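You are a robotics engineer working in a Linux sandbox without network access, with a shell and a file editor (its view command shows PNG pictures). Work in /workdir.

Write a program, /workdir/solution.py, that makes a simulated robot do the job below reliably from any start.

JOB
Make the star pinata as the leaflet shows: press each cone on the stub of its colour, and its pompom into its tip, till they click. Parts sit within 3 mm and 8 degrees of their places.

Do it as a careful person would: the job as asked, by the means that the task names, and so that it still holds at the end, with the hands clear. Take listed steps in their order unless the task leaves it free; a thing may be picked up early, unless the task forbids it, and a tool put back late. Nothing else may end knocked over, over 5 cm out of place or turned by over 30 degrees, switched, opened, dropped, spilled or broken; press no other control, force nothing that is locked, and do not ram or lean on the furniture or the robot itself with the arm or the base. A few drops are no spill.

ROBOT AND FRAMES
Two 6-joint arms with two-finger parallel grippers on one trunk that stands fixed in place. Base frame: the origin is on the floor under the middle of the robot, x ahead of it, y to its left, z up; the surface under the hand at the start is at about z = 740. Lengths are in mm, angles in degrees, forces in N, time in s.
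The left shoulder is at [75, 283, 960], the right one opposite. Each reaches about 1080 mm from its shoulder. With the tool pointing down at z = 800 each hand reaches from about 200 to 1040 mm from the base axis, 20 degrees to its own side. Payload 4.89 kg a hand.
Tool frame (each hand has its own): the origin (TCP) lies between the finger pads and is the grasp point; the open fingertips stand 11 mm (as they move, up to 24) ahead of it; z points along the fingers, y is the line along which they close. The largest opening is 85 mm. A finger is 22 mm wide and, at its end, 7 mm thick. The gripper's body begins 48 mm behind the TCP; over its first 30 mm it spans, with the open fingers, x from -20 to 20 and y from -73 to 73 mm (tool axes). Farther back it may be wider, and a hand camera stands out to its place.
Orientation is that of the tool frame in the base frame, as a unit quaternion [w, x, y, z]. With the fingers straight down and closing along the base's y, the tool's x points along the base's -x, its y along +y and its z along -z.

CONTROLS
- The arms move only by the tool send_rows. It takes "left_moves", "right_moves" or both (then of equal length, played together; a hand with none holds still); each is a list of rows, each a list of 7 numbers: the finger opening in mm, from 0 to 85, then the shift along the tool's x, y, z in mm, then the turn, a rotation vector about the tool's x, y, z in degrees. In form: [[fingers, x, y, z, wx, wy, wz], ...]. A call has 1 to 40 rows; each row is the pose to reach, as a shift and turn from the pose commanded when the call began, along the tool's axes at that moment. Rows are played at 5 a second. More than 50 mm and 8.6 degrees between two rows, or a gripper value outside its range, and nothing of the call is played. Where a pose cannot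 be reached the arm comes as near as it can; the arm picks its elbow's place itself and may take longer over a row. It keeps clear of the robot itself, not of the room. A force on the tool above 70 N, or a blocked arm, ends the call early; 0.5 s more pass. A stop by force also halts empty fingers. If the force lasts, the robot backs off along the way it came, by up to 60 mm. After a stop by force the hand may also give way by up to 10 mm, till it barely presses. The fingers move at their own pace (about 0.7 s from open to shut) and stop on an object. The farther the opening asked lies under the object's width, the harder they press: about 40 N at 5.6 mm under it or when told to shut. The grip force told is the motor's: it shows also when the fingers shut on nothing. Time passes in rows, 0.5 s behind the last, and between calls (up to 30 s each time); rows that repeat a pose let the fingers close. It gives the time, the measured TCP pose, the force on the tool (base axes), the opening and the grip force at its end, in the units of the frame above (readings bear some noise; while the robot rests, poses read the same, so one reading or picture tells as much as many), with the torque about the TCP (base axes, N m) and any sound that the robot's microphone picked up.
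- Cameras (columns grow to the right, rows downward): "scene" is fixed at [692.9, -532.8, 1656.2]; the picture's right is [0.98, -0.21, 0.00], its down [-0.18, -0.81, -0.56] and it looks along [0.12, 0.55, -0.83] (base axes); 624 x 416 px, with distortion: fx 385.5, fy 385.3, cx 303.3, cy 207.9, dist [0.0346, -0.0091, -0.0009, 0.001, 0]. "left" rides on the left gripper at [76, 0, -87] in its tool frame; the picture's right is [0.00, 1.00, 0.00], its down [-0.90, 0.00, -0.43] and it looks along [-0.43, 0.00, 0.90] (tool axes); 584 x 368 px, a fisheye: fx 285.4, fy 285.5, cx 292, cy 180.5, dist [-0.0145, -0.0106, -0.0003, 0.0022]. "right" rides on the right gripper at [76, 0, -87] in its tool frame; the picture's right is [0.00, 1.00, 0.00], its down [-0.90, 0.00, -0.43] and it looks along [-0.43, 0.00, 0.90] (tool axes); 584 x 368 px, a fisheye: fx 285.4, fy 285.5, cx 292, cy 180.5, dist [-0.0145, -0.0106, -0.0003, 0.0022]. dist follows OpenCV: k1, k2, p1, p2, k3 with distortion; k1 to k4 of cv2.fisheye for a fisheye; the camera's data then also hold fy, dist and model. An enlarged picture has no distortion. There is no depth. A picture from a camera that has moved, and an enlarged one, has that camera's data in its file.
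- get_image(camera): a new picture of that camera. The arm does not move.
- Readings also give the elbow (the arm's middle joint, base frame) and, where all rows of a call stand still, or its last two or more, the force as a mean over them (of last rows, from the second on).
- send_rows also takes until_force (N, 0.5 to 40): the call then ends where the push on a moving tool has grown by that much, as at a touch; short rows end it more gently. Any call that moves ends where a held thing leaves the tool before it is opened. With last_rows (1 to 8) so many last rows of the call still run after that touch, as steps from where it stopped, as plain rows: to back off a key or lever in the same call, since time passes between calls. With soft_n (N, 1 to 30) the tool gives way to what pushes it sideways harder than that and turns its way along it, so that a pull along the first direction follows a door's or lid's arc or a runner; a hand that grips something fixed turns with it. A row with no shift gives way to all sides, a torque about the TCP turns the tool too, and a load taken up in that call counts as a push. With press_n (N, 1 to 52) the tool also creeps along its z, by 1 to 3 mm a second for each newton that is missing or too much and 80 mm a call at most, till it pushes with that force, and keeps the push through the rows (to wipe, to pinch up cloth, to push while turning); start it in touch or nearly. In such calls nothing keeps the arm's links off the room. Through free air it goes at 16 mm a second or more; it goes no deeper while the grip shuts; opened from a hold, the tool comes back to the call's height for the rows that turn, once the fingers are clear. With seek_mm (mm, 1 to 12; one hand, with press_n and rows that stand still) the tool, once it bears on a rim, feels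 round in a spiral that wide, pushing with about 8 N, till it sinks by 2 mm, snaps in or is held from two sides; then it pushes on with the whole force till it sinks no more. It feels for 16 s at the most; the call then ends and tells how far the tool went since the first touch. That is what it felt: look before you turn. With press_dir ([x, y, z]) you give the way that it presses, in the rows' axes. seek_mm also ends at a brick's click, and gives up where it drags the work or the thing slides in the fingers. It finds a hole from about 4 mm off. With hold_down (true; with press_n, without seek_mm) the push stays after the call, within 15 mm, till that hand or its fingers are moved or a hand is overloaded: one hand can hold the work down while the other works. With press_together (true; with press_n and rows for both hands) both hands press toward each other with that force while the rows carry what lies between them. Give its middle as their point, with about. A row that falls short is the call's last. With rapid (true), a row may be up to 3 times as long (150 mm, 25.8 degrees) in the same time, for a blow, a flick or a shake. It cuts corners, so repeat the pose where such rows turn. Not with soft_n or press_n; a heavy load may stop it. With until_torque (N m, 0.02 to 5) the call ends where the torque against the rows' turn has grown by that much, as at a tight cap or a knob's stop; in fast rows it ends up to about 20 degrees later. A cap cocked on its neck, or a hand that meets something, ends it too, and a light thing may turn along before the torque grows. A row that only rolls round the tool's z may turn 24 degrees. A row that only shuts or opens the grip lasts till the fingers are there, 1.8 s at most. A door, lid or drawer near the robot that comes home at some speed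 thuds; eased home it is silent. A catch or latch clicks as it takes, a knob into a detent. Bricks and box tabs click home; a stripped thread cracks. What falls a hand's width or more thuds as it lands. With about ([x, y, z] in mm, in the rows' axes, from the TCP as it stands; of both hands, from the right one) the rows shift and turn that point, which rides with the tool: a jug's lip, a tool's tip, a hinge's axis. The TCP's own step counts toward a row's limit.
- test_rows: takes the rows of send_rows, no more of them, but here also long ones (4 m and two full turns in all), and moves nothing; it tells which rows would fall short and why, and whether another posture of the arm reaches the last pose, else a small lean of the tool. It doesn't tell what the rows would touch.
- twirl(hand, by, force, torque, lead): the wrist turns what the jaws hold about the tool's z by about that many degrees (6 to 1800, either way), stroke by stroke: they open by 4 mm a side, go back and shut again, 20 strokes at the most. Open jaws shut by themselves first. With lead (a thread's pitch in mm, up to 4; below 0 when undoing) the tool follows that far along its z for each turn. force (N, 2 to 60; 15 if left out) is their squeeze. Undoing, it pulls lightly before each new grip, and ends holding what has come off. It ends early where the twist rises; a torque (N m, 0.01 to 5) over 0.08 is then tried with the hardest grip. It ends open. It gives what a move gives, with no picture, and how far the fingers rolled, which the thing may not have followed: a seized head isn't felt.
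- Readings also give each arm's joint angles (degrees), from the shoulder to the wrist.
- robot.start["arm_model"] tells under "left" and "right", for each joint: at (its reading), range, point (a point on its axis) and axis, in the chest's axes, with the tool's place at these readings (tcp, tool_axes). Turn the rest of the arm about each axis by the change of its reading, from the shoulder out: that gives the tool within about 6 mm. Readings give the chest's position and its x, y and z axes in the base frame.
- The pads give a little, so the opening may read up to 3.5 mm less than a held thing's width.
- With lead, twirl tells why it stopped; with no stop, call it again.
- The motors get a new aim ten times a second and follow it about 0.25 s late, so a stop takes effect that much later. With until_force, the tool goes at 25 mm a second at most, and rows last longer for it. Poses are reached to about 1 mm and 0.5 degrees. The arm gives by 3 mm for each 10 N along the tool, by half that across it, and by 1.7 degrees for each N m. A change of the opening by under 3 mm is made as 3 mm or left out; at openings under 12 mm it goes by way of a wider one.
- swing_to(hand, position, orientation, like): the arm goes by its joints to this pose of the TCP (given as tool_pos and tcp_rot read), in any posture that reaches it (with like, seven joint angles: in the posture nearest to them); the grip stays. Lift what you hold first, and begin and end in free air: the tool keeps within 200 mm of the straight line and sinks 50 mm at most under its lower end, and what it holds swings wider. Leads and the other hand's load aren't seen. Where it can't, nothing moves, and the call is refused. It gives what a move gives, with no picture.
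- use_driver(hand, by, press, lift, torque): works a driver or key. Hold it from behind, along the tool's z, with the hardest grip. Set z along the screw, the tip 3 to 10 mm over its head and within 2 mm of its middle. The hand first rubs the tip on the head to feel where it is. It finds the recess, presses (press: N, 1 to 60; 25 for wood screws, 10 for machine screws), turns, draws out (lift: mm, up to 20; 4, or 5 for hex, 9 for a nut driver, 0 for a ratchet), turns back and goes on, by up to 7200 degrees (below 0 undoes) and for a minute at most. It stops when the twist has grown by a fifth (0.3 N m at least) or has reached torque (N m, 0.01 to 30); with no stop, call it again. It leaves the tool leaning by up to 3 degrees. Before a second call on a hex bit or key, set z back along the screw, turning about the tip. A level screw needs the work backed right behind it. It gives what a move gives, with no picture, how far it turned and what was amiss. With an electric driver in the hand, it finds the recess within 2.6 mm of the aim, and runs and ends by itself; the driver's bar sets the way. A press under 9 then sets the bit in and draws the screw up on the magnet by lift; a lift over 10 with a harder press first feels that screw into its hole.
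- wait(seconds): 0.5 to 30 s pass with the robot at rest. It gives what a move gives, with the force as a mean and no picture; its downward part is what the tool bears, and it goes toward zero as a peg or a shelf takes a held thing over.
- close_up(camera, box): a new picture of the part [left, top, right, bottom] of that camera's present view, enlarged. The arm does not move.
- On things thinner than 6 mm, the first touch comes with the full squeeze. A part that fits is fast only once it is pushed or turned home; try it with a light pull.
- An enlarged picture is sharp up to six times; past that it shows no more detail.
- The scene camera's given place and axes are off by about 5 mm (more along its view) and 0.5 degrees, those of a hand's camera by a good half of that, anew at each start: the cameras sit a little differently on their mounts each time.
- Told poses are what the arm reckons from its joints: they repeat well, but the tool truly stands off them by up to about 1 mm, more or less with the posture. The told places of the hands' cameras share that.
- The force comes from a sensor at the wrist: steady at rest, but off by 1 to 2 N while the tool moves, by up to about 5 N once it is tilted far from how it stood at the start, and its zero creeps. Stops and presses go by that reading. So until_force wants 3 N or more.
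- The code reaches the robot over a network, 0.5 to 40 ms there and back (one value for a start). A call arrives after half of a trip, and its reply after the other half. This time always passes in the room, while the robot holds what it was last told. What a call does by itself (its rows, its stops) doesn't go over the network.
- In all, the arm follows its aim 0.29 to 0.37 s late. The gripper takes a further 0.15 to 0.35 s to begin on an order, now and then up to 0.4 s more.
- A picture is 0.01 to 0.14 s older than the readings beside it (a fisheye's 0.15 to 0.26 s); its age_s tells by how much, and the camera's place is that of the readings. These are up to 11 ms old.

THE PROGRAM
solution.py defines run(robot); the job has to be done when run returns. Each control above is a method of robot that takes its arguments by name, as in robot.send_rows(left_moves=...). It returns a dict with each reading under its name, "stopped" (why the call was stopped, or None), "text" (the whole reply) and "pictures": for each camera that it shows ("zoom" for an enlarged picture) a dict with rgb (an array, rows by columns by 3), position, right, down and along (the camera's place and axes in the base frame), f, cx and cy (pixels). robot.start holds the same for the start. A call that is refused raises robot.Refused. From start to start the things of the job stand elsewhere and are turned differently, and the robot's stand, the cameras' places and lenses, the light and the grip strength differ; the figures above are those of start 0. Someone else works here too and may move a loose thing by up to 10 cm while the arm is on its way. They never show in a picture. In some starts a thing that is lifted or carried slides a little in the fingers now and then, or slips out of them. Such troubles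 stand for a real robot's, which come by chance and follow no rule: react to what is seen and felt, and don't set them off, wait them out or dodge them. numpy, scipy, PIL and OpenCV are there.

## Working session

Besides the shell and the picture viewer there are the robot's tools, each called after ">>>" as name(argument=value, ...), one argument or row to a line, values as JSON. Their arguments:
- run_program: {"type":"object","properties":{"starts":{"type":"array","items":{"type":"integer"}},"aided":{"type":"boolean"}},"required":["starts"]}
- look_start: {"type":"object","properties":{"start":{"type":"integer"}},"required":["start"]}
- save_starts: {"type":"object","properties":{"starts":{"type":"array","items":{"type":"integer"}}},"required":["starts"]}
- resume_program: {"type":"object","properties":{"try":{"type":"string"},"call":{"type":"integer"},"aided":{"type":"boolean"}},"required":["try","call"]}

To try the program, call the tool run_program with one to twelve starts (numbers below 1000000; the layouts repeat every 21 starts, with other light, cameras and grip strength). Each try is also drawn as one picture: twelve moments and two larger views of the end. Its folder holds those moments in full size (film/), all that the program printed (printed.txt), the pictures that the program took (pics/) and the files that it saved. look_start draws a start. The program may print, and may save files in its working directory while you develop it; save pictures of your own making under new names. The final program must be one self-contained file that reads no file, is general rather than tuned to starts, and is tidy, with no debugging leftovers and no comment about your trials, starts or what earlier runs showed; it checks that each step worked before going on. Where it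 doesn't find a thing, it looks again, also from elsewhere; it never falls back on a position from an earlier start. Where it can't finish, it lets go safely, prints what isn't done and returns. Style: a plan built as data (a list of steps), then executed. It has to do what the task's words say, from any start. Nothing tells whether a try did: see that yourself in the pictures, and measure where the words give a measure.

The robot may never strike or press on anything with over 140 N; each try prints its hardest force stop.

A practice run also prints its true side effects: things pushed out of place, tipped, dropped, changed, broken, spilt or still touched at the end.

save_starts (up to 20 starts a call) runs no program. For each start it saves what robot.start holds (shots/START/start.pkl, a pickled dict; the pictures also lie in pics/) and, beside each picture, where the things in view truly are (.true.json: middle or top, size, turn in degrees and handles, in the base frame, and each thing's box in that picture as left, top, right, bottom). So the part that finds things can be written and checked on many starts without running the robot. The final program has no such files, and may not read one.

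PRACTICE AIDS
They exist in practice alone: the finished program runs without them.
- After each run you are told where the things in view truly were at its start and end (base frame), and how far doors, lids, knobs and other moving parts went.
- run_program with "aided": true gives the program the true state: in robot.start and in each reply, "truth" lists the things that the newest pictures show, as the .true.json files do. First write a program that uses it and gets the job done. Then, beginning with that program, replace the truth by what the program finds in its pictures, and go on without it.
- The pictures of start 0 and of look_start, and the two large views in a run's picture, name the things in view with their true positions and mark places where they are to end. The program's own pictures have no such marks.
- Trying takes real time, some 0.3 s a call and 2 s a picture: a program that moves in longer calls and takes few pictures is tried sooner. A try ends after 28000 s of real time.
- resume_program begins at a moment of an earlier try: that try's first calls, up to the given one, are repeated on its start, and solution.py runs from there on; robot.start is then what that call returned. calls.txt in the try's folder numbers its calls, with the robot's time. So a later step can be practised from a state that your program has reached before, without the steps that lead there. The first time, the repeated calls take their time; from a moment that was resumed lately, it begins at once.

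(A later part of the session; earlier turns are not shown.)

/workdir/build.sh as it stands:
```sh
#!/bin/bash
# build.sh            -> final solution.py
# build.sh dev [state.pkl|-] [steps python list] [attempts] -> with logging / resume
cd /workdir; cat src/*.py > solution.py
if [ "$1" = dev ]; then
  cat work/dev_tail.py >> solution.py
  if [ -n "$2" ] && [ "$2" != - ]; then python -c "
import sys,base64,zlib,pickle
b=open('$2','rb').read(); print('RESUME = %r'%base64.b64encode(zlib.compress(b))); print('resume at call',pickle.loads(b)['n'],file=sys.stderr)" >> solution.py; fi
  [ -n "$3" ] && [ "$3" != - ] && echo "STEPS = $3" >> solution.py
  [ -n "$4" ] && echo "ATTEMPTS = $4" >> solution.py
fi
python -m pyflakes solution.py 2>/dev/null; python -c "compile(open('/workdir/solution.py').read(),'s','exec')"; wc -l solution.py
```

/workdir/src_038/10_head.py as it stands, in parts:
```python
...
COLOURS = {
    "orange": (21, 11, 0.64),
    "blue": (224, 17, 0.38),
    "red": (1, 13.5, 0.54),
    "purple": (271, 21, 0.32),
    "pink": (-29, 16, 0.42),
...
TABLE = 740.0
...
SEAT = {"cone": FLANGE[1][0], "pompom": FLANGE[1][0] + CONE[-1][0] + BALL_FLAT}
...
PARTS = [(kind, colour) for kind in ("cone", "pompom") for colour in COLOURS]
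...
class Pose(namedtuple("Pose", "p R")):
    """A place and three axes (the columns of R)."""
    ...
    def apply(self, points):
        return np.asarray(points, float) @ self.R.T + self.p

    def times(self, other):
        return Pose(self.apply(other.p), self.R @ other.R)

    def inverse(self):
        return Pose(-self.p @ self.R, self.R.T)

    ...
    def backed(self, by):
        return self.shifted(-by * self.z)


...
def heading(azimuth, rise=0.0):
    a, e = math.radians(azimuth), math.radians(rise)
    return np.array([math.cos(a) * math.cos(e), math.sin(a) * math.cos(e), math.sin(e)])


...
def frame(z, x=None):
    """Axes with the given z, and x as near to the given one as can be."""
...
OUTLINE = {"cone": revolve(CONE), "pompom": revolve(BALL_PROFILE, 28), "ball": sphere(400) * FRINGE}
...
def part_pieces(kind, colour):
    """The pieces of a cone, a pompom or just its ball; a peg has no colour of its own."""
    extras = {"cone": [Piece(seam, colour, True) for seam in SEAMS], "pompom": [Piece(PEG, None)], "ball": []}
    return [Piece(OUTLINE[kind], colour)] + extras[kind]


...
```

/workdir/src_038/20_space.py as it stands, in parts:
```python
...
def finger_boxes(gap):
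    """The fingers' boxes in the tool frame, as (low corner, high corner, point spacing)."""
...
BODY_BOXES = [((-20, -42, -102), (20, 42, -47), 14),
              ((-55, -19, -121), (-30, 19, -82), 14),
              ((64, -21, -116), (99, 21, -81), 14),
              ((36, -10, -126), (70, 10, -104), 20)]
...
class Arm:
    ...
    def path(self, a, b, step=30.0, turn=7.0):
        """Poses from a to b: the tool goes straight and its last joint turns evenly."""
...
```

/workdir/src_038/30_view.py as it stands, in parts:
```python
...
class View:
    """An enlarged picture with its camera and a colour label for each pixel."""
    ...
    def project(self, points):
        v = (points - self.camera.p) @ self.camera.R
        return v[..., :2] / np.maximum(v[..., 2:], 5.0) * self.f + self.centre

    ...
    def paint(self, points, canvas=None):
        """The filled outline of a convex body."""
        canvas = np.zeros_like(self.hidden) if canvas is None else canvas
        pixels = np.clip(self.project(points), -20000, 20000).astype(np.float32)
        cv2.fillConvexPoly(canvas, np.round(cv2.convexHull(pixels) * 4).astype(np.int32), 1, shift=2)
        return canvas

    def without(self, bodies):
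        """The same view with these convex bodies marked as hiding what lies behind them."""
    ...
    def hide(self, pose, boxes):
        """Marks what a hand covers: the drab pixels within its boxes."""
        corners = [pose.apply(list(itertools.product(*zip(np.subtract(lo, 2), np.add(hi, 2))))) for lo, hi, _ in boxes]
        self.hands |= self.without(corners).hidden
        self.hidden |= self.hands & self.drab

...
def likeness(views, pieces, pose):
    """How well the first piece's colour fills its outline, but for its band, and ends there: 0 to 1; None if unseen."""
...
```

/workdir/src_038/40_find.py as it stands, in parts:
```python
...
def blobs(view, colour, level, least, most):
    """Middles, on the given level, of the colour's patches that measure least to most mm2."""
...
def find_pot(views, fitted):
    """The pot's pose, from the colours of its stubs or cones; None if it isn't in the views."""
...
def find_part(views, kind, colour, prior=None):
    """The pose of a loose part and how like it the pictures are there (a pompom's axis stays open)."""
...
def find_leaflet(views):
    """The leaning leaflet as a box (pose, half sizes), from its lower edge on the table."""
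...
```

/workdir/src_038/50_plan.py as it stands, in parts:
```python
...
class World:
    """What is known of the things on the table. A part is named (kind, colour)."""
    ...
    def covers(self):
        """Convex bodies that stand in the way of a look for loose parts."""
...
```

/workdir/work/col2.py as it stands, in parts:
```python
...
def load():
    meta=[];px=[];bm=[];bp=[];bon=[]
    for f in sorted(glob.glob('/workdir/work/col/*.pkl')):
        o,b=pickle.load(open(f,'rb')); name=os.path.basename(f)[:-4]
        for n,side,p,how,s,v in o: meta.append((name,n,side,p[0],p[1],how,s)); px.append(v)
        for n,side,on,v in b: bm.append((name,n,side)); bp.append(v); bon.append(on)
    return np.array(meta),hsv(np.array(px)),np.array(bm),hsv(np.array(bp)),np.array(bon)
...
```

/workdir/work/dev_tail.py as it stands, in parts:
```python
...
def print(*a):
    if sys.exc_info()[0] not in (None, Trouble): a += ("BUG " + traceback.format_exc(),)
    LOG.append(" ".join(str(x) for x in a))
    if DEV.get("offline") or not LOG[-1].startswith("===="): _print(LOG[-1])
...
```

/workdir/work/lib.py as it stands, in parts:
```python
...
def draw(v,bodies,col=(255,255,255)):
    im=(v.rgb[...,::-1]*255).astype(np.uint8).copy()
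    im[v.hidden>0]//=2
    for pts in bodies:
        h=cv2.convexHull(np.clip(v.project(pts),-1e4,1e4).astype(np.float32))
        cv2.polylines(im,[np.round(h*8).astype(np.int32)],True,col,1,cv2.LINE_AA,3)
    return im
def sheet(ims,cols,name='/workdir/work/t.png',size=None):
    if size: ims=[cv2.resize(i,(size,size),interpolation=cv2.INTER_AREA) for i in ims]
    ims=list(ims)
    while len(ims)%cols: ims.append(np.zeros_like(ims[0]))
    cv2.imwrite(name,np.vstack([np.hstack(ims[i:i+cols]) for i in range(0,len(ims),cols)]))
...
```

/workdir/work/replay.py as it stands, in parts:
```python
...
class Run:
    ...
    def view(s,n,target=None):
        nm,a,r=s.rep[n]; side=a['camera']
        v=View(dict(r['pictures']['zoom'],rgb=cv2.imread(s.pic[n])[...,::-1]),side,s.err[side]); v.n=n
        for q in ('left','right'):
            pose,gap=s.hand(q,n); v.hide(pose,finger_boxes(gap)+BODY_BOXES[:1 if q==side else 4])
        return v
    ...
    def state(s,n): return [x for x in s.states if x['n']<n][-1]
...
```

>>> run_program(
  starts=[420012,630014,21019],
  aided=true,
)

```text
start 420012: the program ran to its end; ended at 1348 s after 641 calls; force stops 0; side effects: none; picture: runs/040_start420012/film.png
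truly, at the start (base frame, mm): papered pinata pot middle [801.0, 31.0, 812.0], turned -100.0 degrees; yellow cone middle [765.0, 287.0, 762.0], turned -136.0 degrees; red cone middle [905.0, 472.0, 765.0], turned -30.0 degrees; blue cone middle [734.0, 443.0, 765.0], turned 72.0 degrees; orange cone middle [840.0, 351.0, 765.0], turned 70.0 degrees; green cone middle [660.0, 603.0, 756.0], turned -33.0 degrees; pink cone middle [800.0, 493.0, 795.0], turned -80.0 degrees; purple cone middle [830.0, 271.0, 761.0], turned 41.0 degrees; yellow pompom middle [946.0, -129.0, 750.0], turned -152.0 degrees; red pompom middle [843.0, -341.0, 750.0], turned 70.0 degrees; blue pompom middle [865.0, -145.0, 768.0], turned -90.0 degrees; orange pompom middle [695.0, -156.0, 750.0], turned 63.0 degrees; green pompom middle [667.0, -230.0, 749.0], turned -176.0 degrees; pink pompom middle [909.0, -308.0, 749.0], turned 44.0 degrees; purple pompom middle [654.0, -335.0, 750.0], turned 94.0 degrees
truly, at the end (base frame, mm): papered pinata pot middle [700.0, 139.0, 812.0], turned 79.0 degrees; yellow cone middle [700.0, 139.0, 934.0], turned -168.0 degrees; red cone middle [718.0, 232.0, 874.0], turned 180.0 degrees; blue cone middle [629.0, 200.0, 874.0], turned -127.0 degrees; orange cone middle [612.0, 108.0, 874.0], turned -65.0 degrees; green cone middle [683.0, 46.0, 874.0], turned -25.0 degrees; pink cone middle [772.0, 78.0, 874.0], turned -118.0 degrees; purple cone middle [789.0, 170.0, 874.0], turned -59.0 degrees; yellow pompom middle [700.0, 139.0, 987.0], turned -108.0 degrees; red pompom middle [726.0, 279.0, 897.0], turned -91.0 degrees; blue pompom middle [593.0, 231.0, 897.0], turned 43.0 degrees; orange pompom middle [567.0, 92.0, 897.0], turned 32.0 degrees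; green pompom middle [674.0, -1.0, 897.0], turned 120.0 degrees; pink pompom middle [808.0, 47.0, 897.0], turned 60.0 degrees; purple pompom middle [834.0, 186.0, 897.0], turned -160.0 degrees
fit pompom pink: the pink pompom slipped out of the fingers
fit pompom pink: the pink pompom is out of the fingers' reach
LEFT []

start 630014: the program ran to its end; ended at 1351 s after 644 calls; force stops 0; side effects: none; picture: runs/040_start630014/film.png
truly, at the start (base frame, mm): papered pinata pot middle [793.0, 11.0, 812.0], turned 177.0 degrees; yellow cone middle [878.0, 327.0, 765.0], turned 38.0 degrees; red cone middle [708.0, 242.0, 767.0], turned -154.0 degrees; blue cone middle [723.0, 317.0, 765.0], turned -164.0 degrees; orange cone middle [884.0, 428.0, 765.0], turned -85.0 degrees; green cone middle [675.0, 461.0, 763.0], turned -111.0 degrees; pink cone middle [706.0, 388.0, 765.0], turned -110.0 degrees; purple cone middle [876.0, 274.0, 795.0], turned -90.0 degrees; yellow pompom middle [853.0, -388.0, 750.0], turned 158.0 degrees; red pompom middle [800.0, -195.0, 768.0], turned -90.0 degrees; blue pompom middle [677.0, -312.0, 749.0], turned -108.0 degrees; orange pompom middle [684.0, -353.0, 749.0], turned 70.0 degrees; green pompom middle [735.0, -325.0, 768.0], turned -90.0 degrees; pink pompom middle [800.0, -325.0, 768.0], turned -90.0 degrees; purple pompom middle [908.0, -290.0, 749.0], turned -74.0 degrees; pompom board middle [800.0, -260.0, 751.0], turned -90.0 degrees
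truly, at the end (base frame, mm): papered pinata pot middle [751.0, 55.0, 812.0], turned 80.0 degrees; yellow cone middle [751.0, 55.0, 934.0], turned -97.0 degrees; red cone middle [768.0, 148.0, 874.0], turned 174.0 degrees; blue cone middle [679.0, 116.0, 874.0], turned -127.0 degrees; orange cone middle [662.0, 24.0, 874.0], turned -68.0 degrees; green cone middle [734.0, -37.0, 874.0], turned -8.0 degrees; pink cone middle [823.0, -6.0, 874.0], turned 53.0 degrees; purple cone middle [840.0, 87.0, 874.0], turned -62.0 degrees; yellow pompom middle [751.0, 55.0, 987.0], turned -146.0 degrees; red pompom middle [777.0, 195.0, 897.0], turned -34.0 degrees; blue pompom middle [643.0, 147.0, 897.0], turned -50.0 degrees; orange pompom middle [617.0, 8.0, 897.0], turned 51.0 degrees; green pompom middle [726.0, -84.0, 897.0], turned 148.0 degrees; pink pompom middle [859.0, -37.0, 897.0], turned 124.0 degrees; purple pompom middle [885.0, 103.0, 897.0], turned -168.0 degrees
fit cone orange: the orange cone is not in sight
fit pompom pink: the pink pompom slipped out of the fingers
LEFT []

start 21019: the program ran to its end; ended at 1115 s after 579 calls; force stops 0; side effects: none; picture: runs/040_start21019/film.png
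truly, at the start (base frame, mm): papered pinata pot middle [856.0, 57.0, 812.0], turned 0.0 degrees; yellow cone middle [701.0, 195.0, 756.0], turned -118.0 degrees; red cone middle [729.0, 310.0, 763.0], turned -89.0 degrees; blue cone middle [808.0, 302.0, 765.0], turned -18.0 degrees; orange cone middle [893.0, 201.0, 766.0], turned -160.0 degrees; green cone middle [783.0, 394.0, 795.0], turned -94.0 degrees; pink cone middle [902.0, 509.0, 756.0], turned -39.0 degrees; purple cone middle [925.0, 297.0, 765.0], turned -64.0 degrees; yellow pompom middle [966.0, -363.0, 749.0], turned 102.0 degrees; red pompom middle [715.0, -250.0, 750.0], turned -4.0 degrees; blue pompom middle [915.0, -245.0, 768.0], turned -90.0 degrees; orange pompom middle [785.0, -245.0, 768.0], turned -90.0 degrees; green pompom middle [750.0, -425.0, 750.0], turned 105.0 degrees; pink pompom middle [902.0, -424.0, 749.0], turned 127.0 degrees; purple pompom middle [814.0, -425.0, 753.0], turned 103.0 degrees
truly, at the end (base frame, mm): papered pinata pot middle [751.0, 17.0, 812.0], turned 79.0 degrees; yellow cone middle [751.0, 17.0, 934.0], turned 6.0 degrees; red cone middle [769.0, 110.0, 874.0], turned 172.0 degrees; blue cone middle [680.0, 79.0, 874.0], turned -123.0 degrees; orange cone middle [662.0, -14.0, 874.0], turned -67.0 degrees; green cone middle [734.0, -75.0, 874.0], turned 171.0 degrees; pink cone middle [823.0, -45.0, 874.0], turned 36.0 degrees; purple cone middle [840.0, 48.0, 874.0], turned 112.0 degrees; yellow pompom middle [751.0, 17.0, 987.0], turned -169.0 degrees; red pompom middle [778.0, 157.0, 897.0], turned -111.0 degrees; blue pompom middle [644.0, 110.0, 897.0], turned 86.0 degrees; orange pompom middle [617.0, -29.0, 897.0], turned 93.0 degrees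; green pompom middle [725.0, -122.0, 897.0], turned 71.0 degrees; pink pompom middle [859.0, -76.0, 897.0], turned 155.0 degrees; purple pompom middle [885.0, 64.0, 897.0], turned -152.0 degrees
LEFT []
```

```bash
cd /workdir && ./build.sh && md5sum solution.py work/final_038.py; grep -n "step 5 " runs/040_start420012/log.txt; awk '/==== step 5 /,/==== step 6 /' runs/040_start420012/log.txt | cut -c1-230 | sed -n 14,42p; echo; awk '/==== step 0 /,/==== step 4 /' runs/040_start630014/log.txt | grep -v "^ *#" | cut -c1-200 | grep -E "====|notice|orange cone|pot|fit cone|recover" | head -30
```

```text
2184 solution.py
10a4036284182d641f54503e719dad35  solution.py
10a4036284182d641f54503e719dad35  work/final_038.py
217:==== step 5 ('fit', 'cone', 'green') after call 104 wall 21:49:26
  = locate_pot [749.9  32.  829.3] yaw -79.5 [truth #111 [749.  31. 812.] tilt 0 yaw -79.0] (0.1s)
  #112 t242 R 2 rows  -> [749.3  31.8 912.1] F[ 0.   0.5 -0.3] gap 54.4/0 of 54.0
  #113 t243 R 2 rows  -> [749.2  31.7 952.4] F[ 0.   0.6 -0.7] gap 54.4/0 of 54.0
  #114 t246 R 15 rows  -> [ 498.5 -399.3 1098.3] F[ 0.1  0.9 -0.3] gap 54.4/0 of 54.0
fetch (cone, green) left
  #115 t250 L 12 rows  -> [621.9 589.3 899.3] F[ 0.  -0.5  0.7] gap 80.4/0 of 80.0
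  #116 close_up left
  = locate 1/1 views green cone mid [659.  602.2 756.5] az -131 tilt 99 [truth #116 [660. 603. 756.] tilt 100 yaw -33.0] like (0.96) (0.2s)
  = choose_grasp Grasp(cost 0.8 <[662.2 605.9 769.4] z az 48.6 tilt 166.0 x az -131.4> open 54 direct True) load <[-37.9   0.   15.3] z az 0.0 tilt 95.0 x az -180.0> (0.2s)
  #117 t253 L 9 rows  -> [654.9 597.5 813.5] F[ 0.2 -0.6  0.5] gap 54.4/0 of 53.7
  #118 close_up left
  = locate 2/2 views green cone mid [659.2 602.3 756.4] az -131 tilt 100 [truth #118 [660. 603. 756.] tilt 100 yaw -33.0] like (0.96, 0.95) (0.3s)
  = choose_grasp Grasp(cost 0.8 <[662.3 605.8 769.4] z az 49.1 tilt 165.0 x az -130.9> open 54 direct True) load <[-37.9   0.   15.3] z az 0.0 tilt 95.0 x az -180.0> (0.1s)
  #119 t254 L 1 rows  -> [654.8 597.3 812.5] F[0.4 0.1 0.2] gap 54.4/0 of 53.7
  take (cone, green) left Grasp(cost 0.8 <[662.3 605.8 769.4] z az 49.1 tilt 165.0 x az -130.9> open 54 direct True)
    #120 t257 L 10 rows {'until_force': 5} -> [662.2 605.6 769.5] F[-0.4 -0.1  0.9] gap 54.4/0 of 53.7
    #121 t258 L 2 rows  -> [662.2 605.6 769.5] F[-0.6 -0.1  0.7] gap 38.9/14 of 35.4
    #122 t260 L 6 rows  -> [662.1 605.8 809.5] F[-0.1  0.  -0.7] gap 38.9/13 of 35.4
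set_on (cone, green) left
  #123 t266 L 25 rows  -> [733.7 141.6 894.5] F[-0.2  1.1 -0.4] gap 38.4/14 of 35.4
  watch left <[736.7 113.9 881.6] z az 127.8 tilt 157.9 x az 101.4>
    #124 t270 R 16 rows  -> [624.9  58.6 964.5] F[-0.3  0.9  0.1] gap 80.4/0 of 80.0
  #125 close_up left
  #126 close_up right
    like (0.87, 0.90) taker (0.59, 0.88)
    like (0.87, 0.90) taker (0.59, 0.88)
  = measure seat [ 1.8  3.4 30.3] lean 3.8 moved [-0.1 -2.4  2.7] 3.8 | green cone mid [730.2 151.3 886.5] az 100 tilt 68 [truth #126 [731. 151. 886.] tilt 68 yaw 177.0] | pot [748.6  30.8 830.3] yaw -79.5 [truth #126 [749.  31. 8
  #127 t273 L 3 rows  -> [730.1 140.9 895.4] F[-0.2  0.4 -0.6] gap 38.4/14 of 35.4
  #128 close_up left

==== step 0 ('survey',) after call 0 wall 21:44:28
  = notice [796.   12.2 829.3] yaw 177.2 [truth #9 [793.  11. 812.] tilt 0 yaw 177.0]
  = notice [796.   12.  829.3] yaw 177.1 [truth #18 [793.  11. 812.] tilt 0 yaw 177.0]
  = notice [796.   12.  829.3] yaw 177.0 [truth #27 [793.  11. 812.] tilt 0 yaw 177.0]
  = notice [796.   12.  829.3] yaw 177.0 [truth #27 [793.  11. 812.] tilt 0 yaw 177.0]
==== step 1 ('calibrate',) after call 27 wall 21:46:24
  = pot_likeness 0.96 (0.0s)
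  = pot_likeness 0.97 (0.0s)
  = pot_likeness 0.97 (0.0s)
  = pot_likeness 0.96 (0.0s)
  = pot_likeness 0.96 (0.0s)
  = pot_likeness 0.97 (0.0s)
  = pot_likeness 0.97 (0.0s)
  = pot_likeness 0.96 (0.0s)
  = notice [793.3  10.4 829.3] yaw 176.9 [truth #44 [793.  11. 812.] tilt 0 yaw 177.0]
==== step 2 ('station', 'cone') after call 44 wall 21:47:39
    = pot_likeness 0.96 (0.0s)
    = locate_pot [793.3  11.5 829.3] yaw 176.9 [truth #46 [793.  11. 812.] tilt 0 yaw 177.0] (0.2s)
  = pot_likeness 0.96 (0.0s)
  = locate_pot [772.4   1.3 829.3] yaw -84.2 [truth #50 [772.   1. 813.] tilt 0 yaw -84.0] (0.1s)
  = pot_likeness 0.96 (0.0s)
  = locate_pot [750.5 -10.9 829.3] yaw 176.5 [truth #52 [750. -11. 812.] tilt 0 yaw 176.0] (0.1s)
==== step 3 ('fit', 'cone', 'orange') after call 52 wall 21:48:08
fit cone orange: the orange cone is not in sight
recover
    = notice [750.5 -11.6 829.3] yaw 176.5 [truth #63 [750. -11. 812.] tilt 0 yaw 176.0]
    = notice [750.5 -11.7 829.3] yaw 176.5 [truth #72 [750. -11. 812.] tilt 0 yaw 176.0]
    = notice [750.5 -11.7 829.3] yaw 176.5 [truth #81 [750. -11. 812.] tilt 0 yaw 176.0]
        orange cone mid [884.8 428.5 763.6] az -174 tilt 100 [truth #81 [884. 428. 765.] tilt 101 yaw -85.0]
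    = pot_likeness 0.96 (0.0s)
```

```bash
cd /workdir && cat > work/t70.py <<'EOF'
exec(open('/workdir/work/replay.py').read())
R=Run('040_start630014'); ns=[n for n in sorted(R.pic) if n<=27]; st=R.state(46)['world']
W=World(); vars(W).update(st)
pose=Pose(np.array([884.8,428.5,763.6]),frame(heading(-174,-10))).backed(45.9)
ims=[]; views=[R.view(n).without(W.covers()) for n in ns]
for v in views:
    s=likeness([v],part_pieces('cone','orange'),pose)
    if s is None: continue
    c=v.project(pose.p+46*pose.z).astype(int); print(v.n,c,'%.2f'%s,len(list(blobs(v,'orange',TABLE+25,500,6000))))
    for k in (0,1):
        im=draw(v,[pose.apply(OUTLINE['cone'])])
        if k: im[v.mask['orange']>0]=(0,255,0)
        ims.append(cv2.getRectSubPix(im,(260,260),tuple(map(float,c))))
    sh=v.paint(pose.apply(OUTLINE['cone']))>0
    hsv=cv2.cvtColor(cv2.GaussianBlur(v.rgb,(0,0),.8),cv2.COLOR_RGB2HSV)
    print(np.percentile(hsv[sh&(v.hidden==0)],[10,50,90],axis=0).T.round(2).tolist(), 'wood',np.percentile(hsv[v.mask['tan']>0][:,1],[50,90,99]))
s,p=find_part(views,'cone','orange'); print(s,p and p.p)
sheet(ims,4,size=400)
EOF
python work/t70.py
```

```text
3 [470 270] 0.52 1
[[18.99, 22.91, 26.64], [0.19, 0.61, 0.78], [0.75, 0.98, 1.0]] wood [0.41 0.46 0.69]
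5 [311 269] 0.40 1
[[22.87, 28.07, 34.47], [0.12, 0.55, 0.69], [0.92, 0.99, 1.0]] wood [0.4  0.45 0.63]
11 [406 225] 0.39 1
[[21.56, 28.04, 33.26], [0.12, 0.56, 0.75], [0.91, 0.99, 1.0]] wood [0.4  0.46 0.64]
13 [373 322] 0.56 1
[[18.68, 21.01, 23.45], [0.23, 0.6, 0.73], [0.79, 0.98, 1.0]] wood [0.42 0.48 0.7 ]
21 [528 308] 0.56 2
[[17.75, 21.4, 26.79], [0.21, 0.62, 0.78], [0.64, 0.98, 1.0]] wood [0.41 0.48 0.72]
23 [210 305] 0.42 1
[[21.65, 28.37, 35.17], [0.15, 0.52, 0.77], [0.9, 0.99, 1.0]] wood [0.39 0.43 0.6 ]
25 [524 311] 0.56 2
[[17.36, 21.22, 25.02], [0.25, 0.62, 0.8], [0.57, 0.91, 0.95]] wood [0.41 0.48 0.75]
0.4848292650342179 [929.64 432.87 771.96]
```

View /workdir/work/t.png

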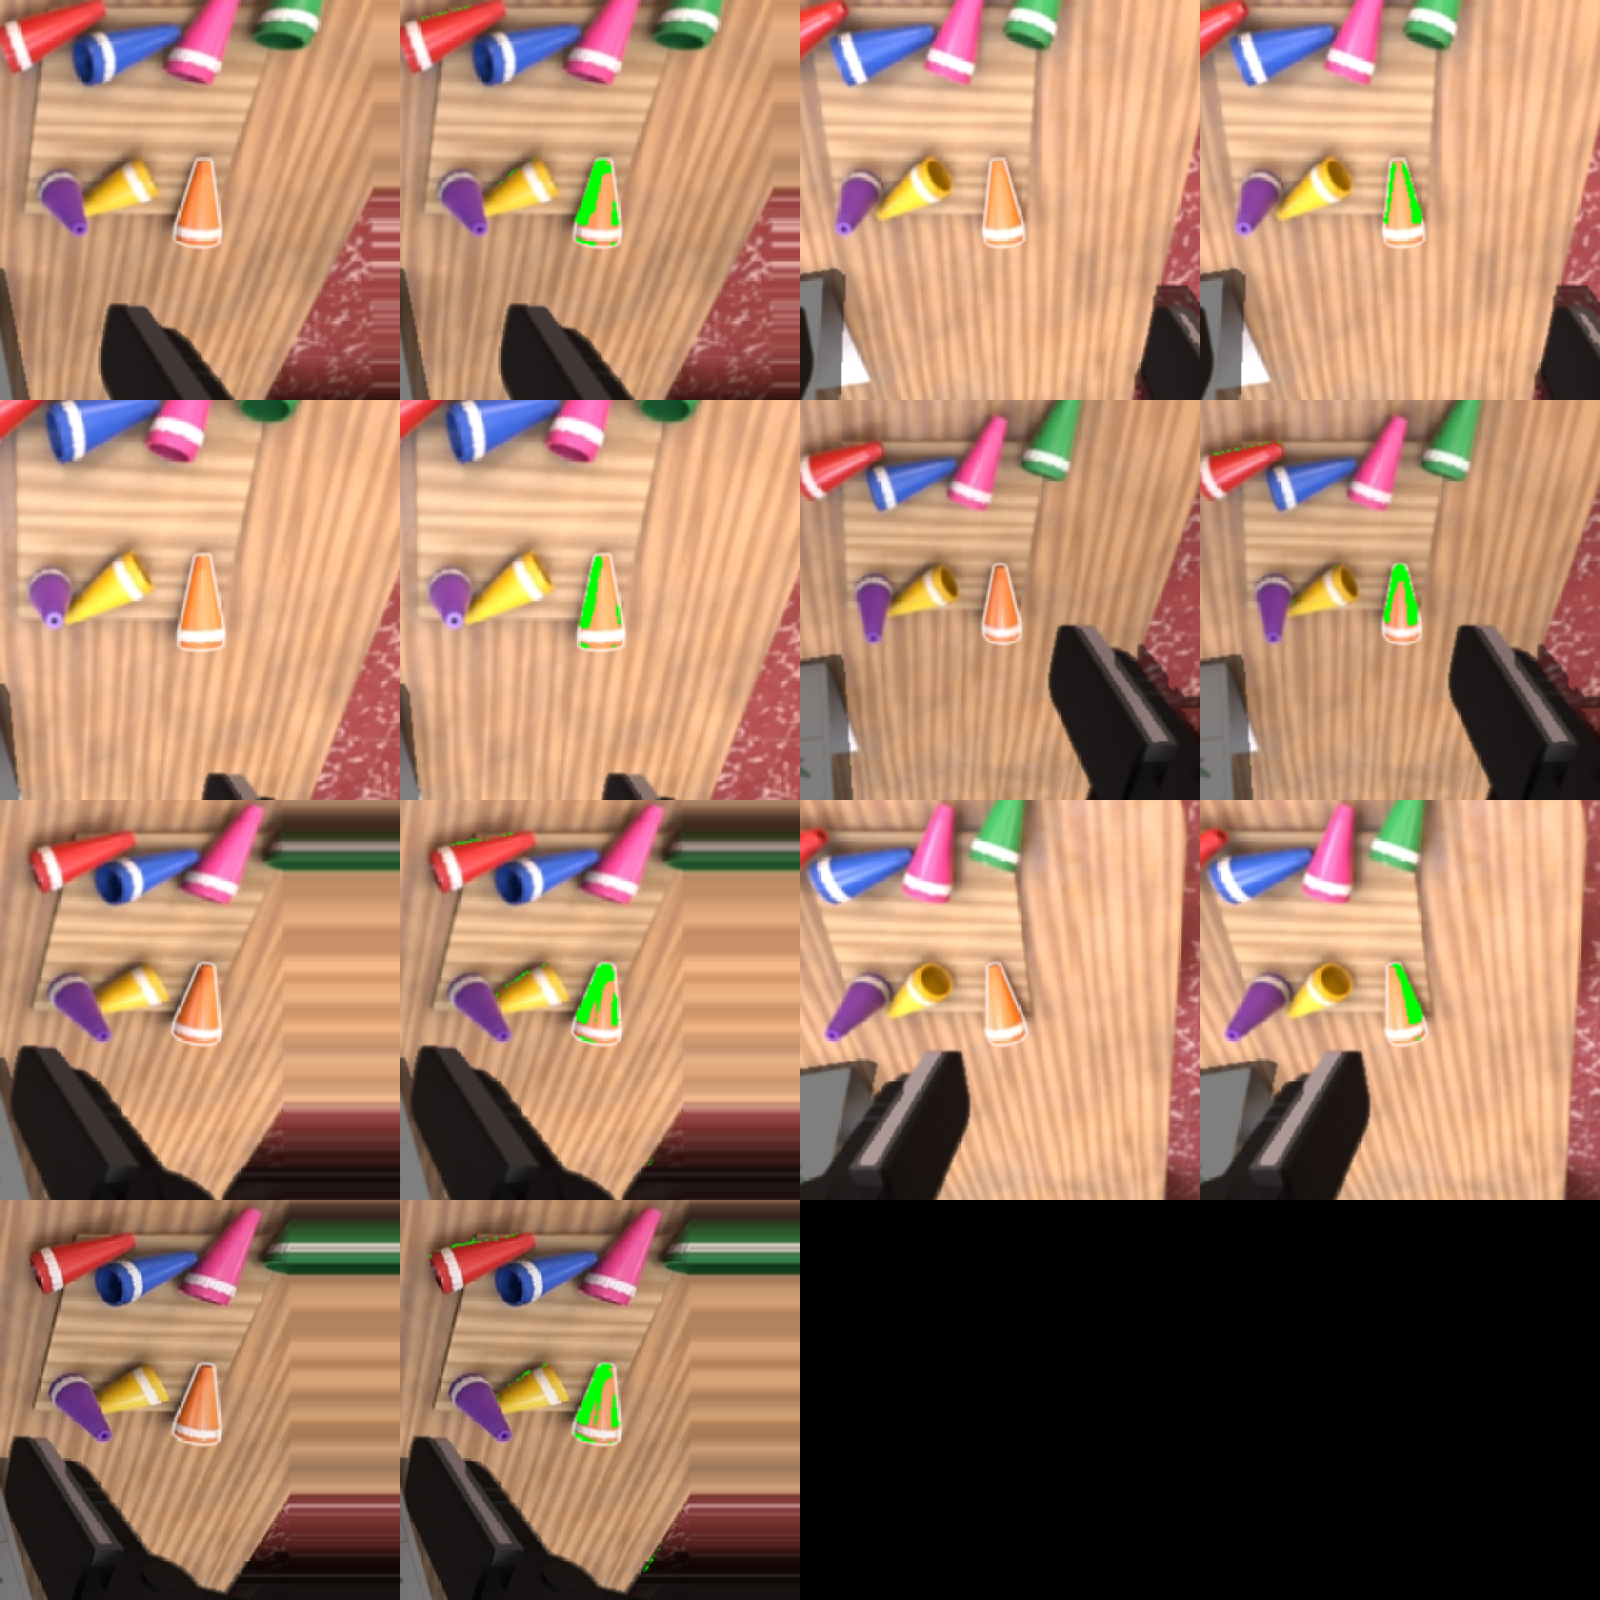

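```bash
cd /workdir && cat runs/039_start630014/pics/004_zoom.json | cut -c1-500; echo; cat > work/t71.py <<'EOF'
exec(open('/workdir/work/replay.py').read())
MOUNT=Run('040_start630014').states[0]['hands']['left']['mount']
def survey_views(d,count=4):
    out=[]
    for f in sorted(glob.glob(d+'/pics/*_zoom.png'),key=lambda f:int(os.path.basename(f).split('_')[0]))[:count]:
        j=json.load(open(f[:-3]+'json')); v=View(dict(j,rgb=cv2.imread(f)[...,::-1]),'left',np.zeros(6))
        v.hide(v.told.times(MOUNT.inverse()),finger_boxes(85)+BODY_BOXES[:1]); out.append(v)
    return out
if __name__=='__main__' and len(sys.argv)>1:
  seen=set()
  for d in sorted(glob.glob('/workdir/runs/0[34][0-9]_start*'))[int(sys.argv[1])::2]:
    vs=survey_views(d); W=World(); W.pot=find_pot(vs,[])
    if W.pot is None: print(d,'nopot'); continue
    W.leaflet=find_leaflet(vs); vs=[v.without(W.covers()) for v in vs]; sc={}
    for c in COLOURS:
        rest=vs
        for k in SEAT:
            s,p=find_part(rest,k,c); sc[k,c]=s
            if p: rest=[v.without([p.apply(1.15*OUTLINE[k])]) for v in vs]
    hsv=np.vstack([cv2.cvtColor(cv2.GaussianBlur(v.rgb,(0,0),.8),cv2.COLOR_RGB2HSV)[(v.mask['wood']>0)&(v.hidden==0)] for v in vs]); b=hsv[hsv[:,2]>.85]
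    print(os.path.basename(d),*['%.2f'%sc[p] for p in PARTS],'|',*['%.2f'%x for x in (np.median(hsv[:,2]),np.median(hsv[:,1]),len(b)/len(hsv),*(np.percentile(b[:,1],[50,95,99]) if len(b)>2000 else (0,0,0)))],flush=True)
EOF
timeout 570 python work/t71.py 0 > work/sA.txt & timeout 570 python work/t71.py 1 > work/sB.txt; wait; cat > work/t72.py <<'EOF'
import sys,numpy as np
np.set_printoptions(precision=2,suppress=True,linewidth=170)
L=[l.replace('|','').split() for f in sys.argv[1:] for l in open(f)]; print([l for l in L if len(l)<5]); L=[l for l in L if len(l)>5]
x=np.array([[float(v) for v in l[1:]] for l in L]); print(len(L),'cones o b r pu pi g y, pompoms likewise, wood value sat brightshare s50 s95 s99')
for q in (0,5,50,95,100): print(q,np.percentile(x,q,axis=0))
for l,r in zip(L,x):
    if r[:7].min()<0.62 or r[7:14].min()<0.5: print(*l)
EOF
python work/t72.py work/sA.txt work/sB.txt
```

```text
[['/workdir/runs/036_start49', 'nopot']]
102 cones o b r pu pi g y, pompoms likewise, wood value sat brightshare s50 s95 s99
0 [0.36 0.74 0.67 0.7  0.59 0.71 0.67 0.34 0.62 0.59 0.52 0.61 0.57 0.65 0.51 0.28 0.   0.   0.   0.  ]
5 [0.66 0.76 0.74 0.75 0.74 0.79 0.72 0.61 0.66 0.7  0.54 0.68 0.65 0.7  0.55 0.31 0.   0.   0.   0.  ]
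50 [0.82 0.88 0.87 0.85 0.9  0.93 0.87 0.8  0.81 0.85 0.74 0.8  0.82 0.83 0.63 0.4  0.   0.   0.   0.  ]
95 [0.92 0.93 0.94 0.9  0.94 0.96 0.94 0.91 0.9  0.94 0.83 0.9  0.92 0.93 0.74 0.46 0.16 0.39 0.46 0.62]
100 [0.94 0.94 0.95 0.92 0.95 0.97 0.95 0.92 0.92 0.96 0.85 0.93 0.94 0.95 0.8  0.49 0.28 0.49 0.6  0.64]
035_start82 0.58 0.87 0.92 0.86 0.59 0.80 0.80 0.75 0.85 0.85 0.73 0.77 0.79 0.72 0.70 0.29 0.15 0.24 0.30 0.49
040_start630014 0.36 0.88 0.83 0.72 0.89 0.92 0.70 0.34 0.88 0.90 0.54 0.85 0.94 0.75 0.76 0.41 0.20 0.40 0.45 0.50
032_start15 0.60 0.94 0.73 0.88 0.88 0.90 0.87 0.73 0.82 0.80 0.70 0.84 0.81 0.75 0.71 0.35 0.04 0.31 0.40 0.61
037_start82 0.59 0.87 0.92 0.87 0.61 0.81 0.80 0.76 0.86 0.84 0.72 0.75 0.78 0.70 0.70 0.28 0.15 0.24 0.30 0.49
039_start630014 0.36 0.88 0.84 0.71 0.89 0.91 0.70 0.34 0.89 0.91 0.55 0.86 0.92 0.74 0.76 0.41 0.20 0.40 0.45 0.50cat: runs/039_start630014/pics/004_zoom.json: No such file or directory
```

```bash
cd /workdir && md5sum solution.py work/final_038.py && wc -l solution.py && ls && ls -d tries/* 2>/dev/null | tail -20
```

```text
10a4036284182d641f54503e719dad35  solution.py
10a4036284182d641f54503e719dad35  work/final_038.py
2184 solution.py
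build.sh
pics
runs
shots
solution.py
src
src_031
src_032
src_033
src_034
src_035
src_037
src_038
start0
work
```

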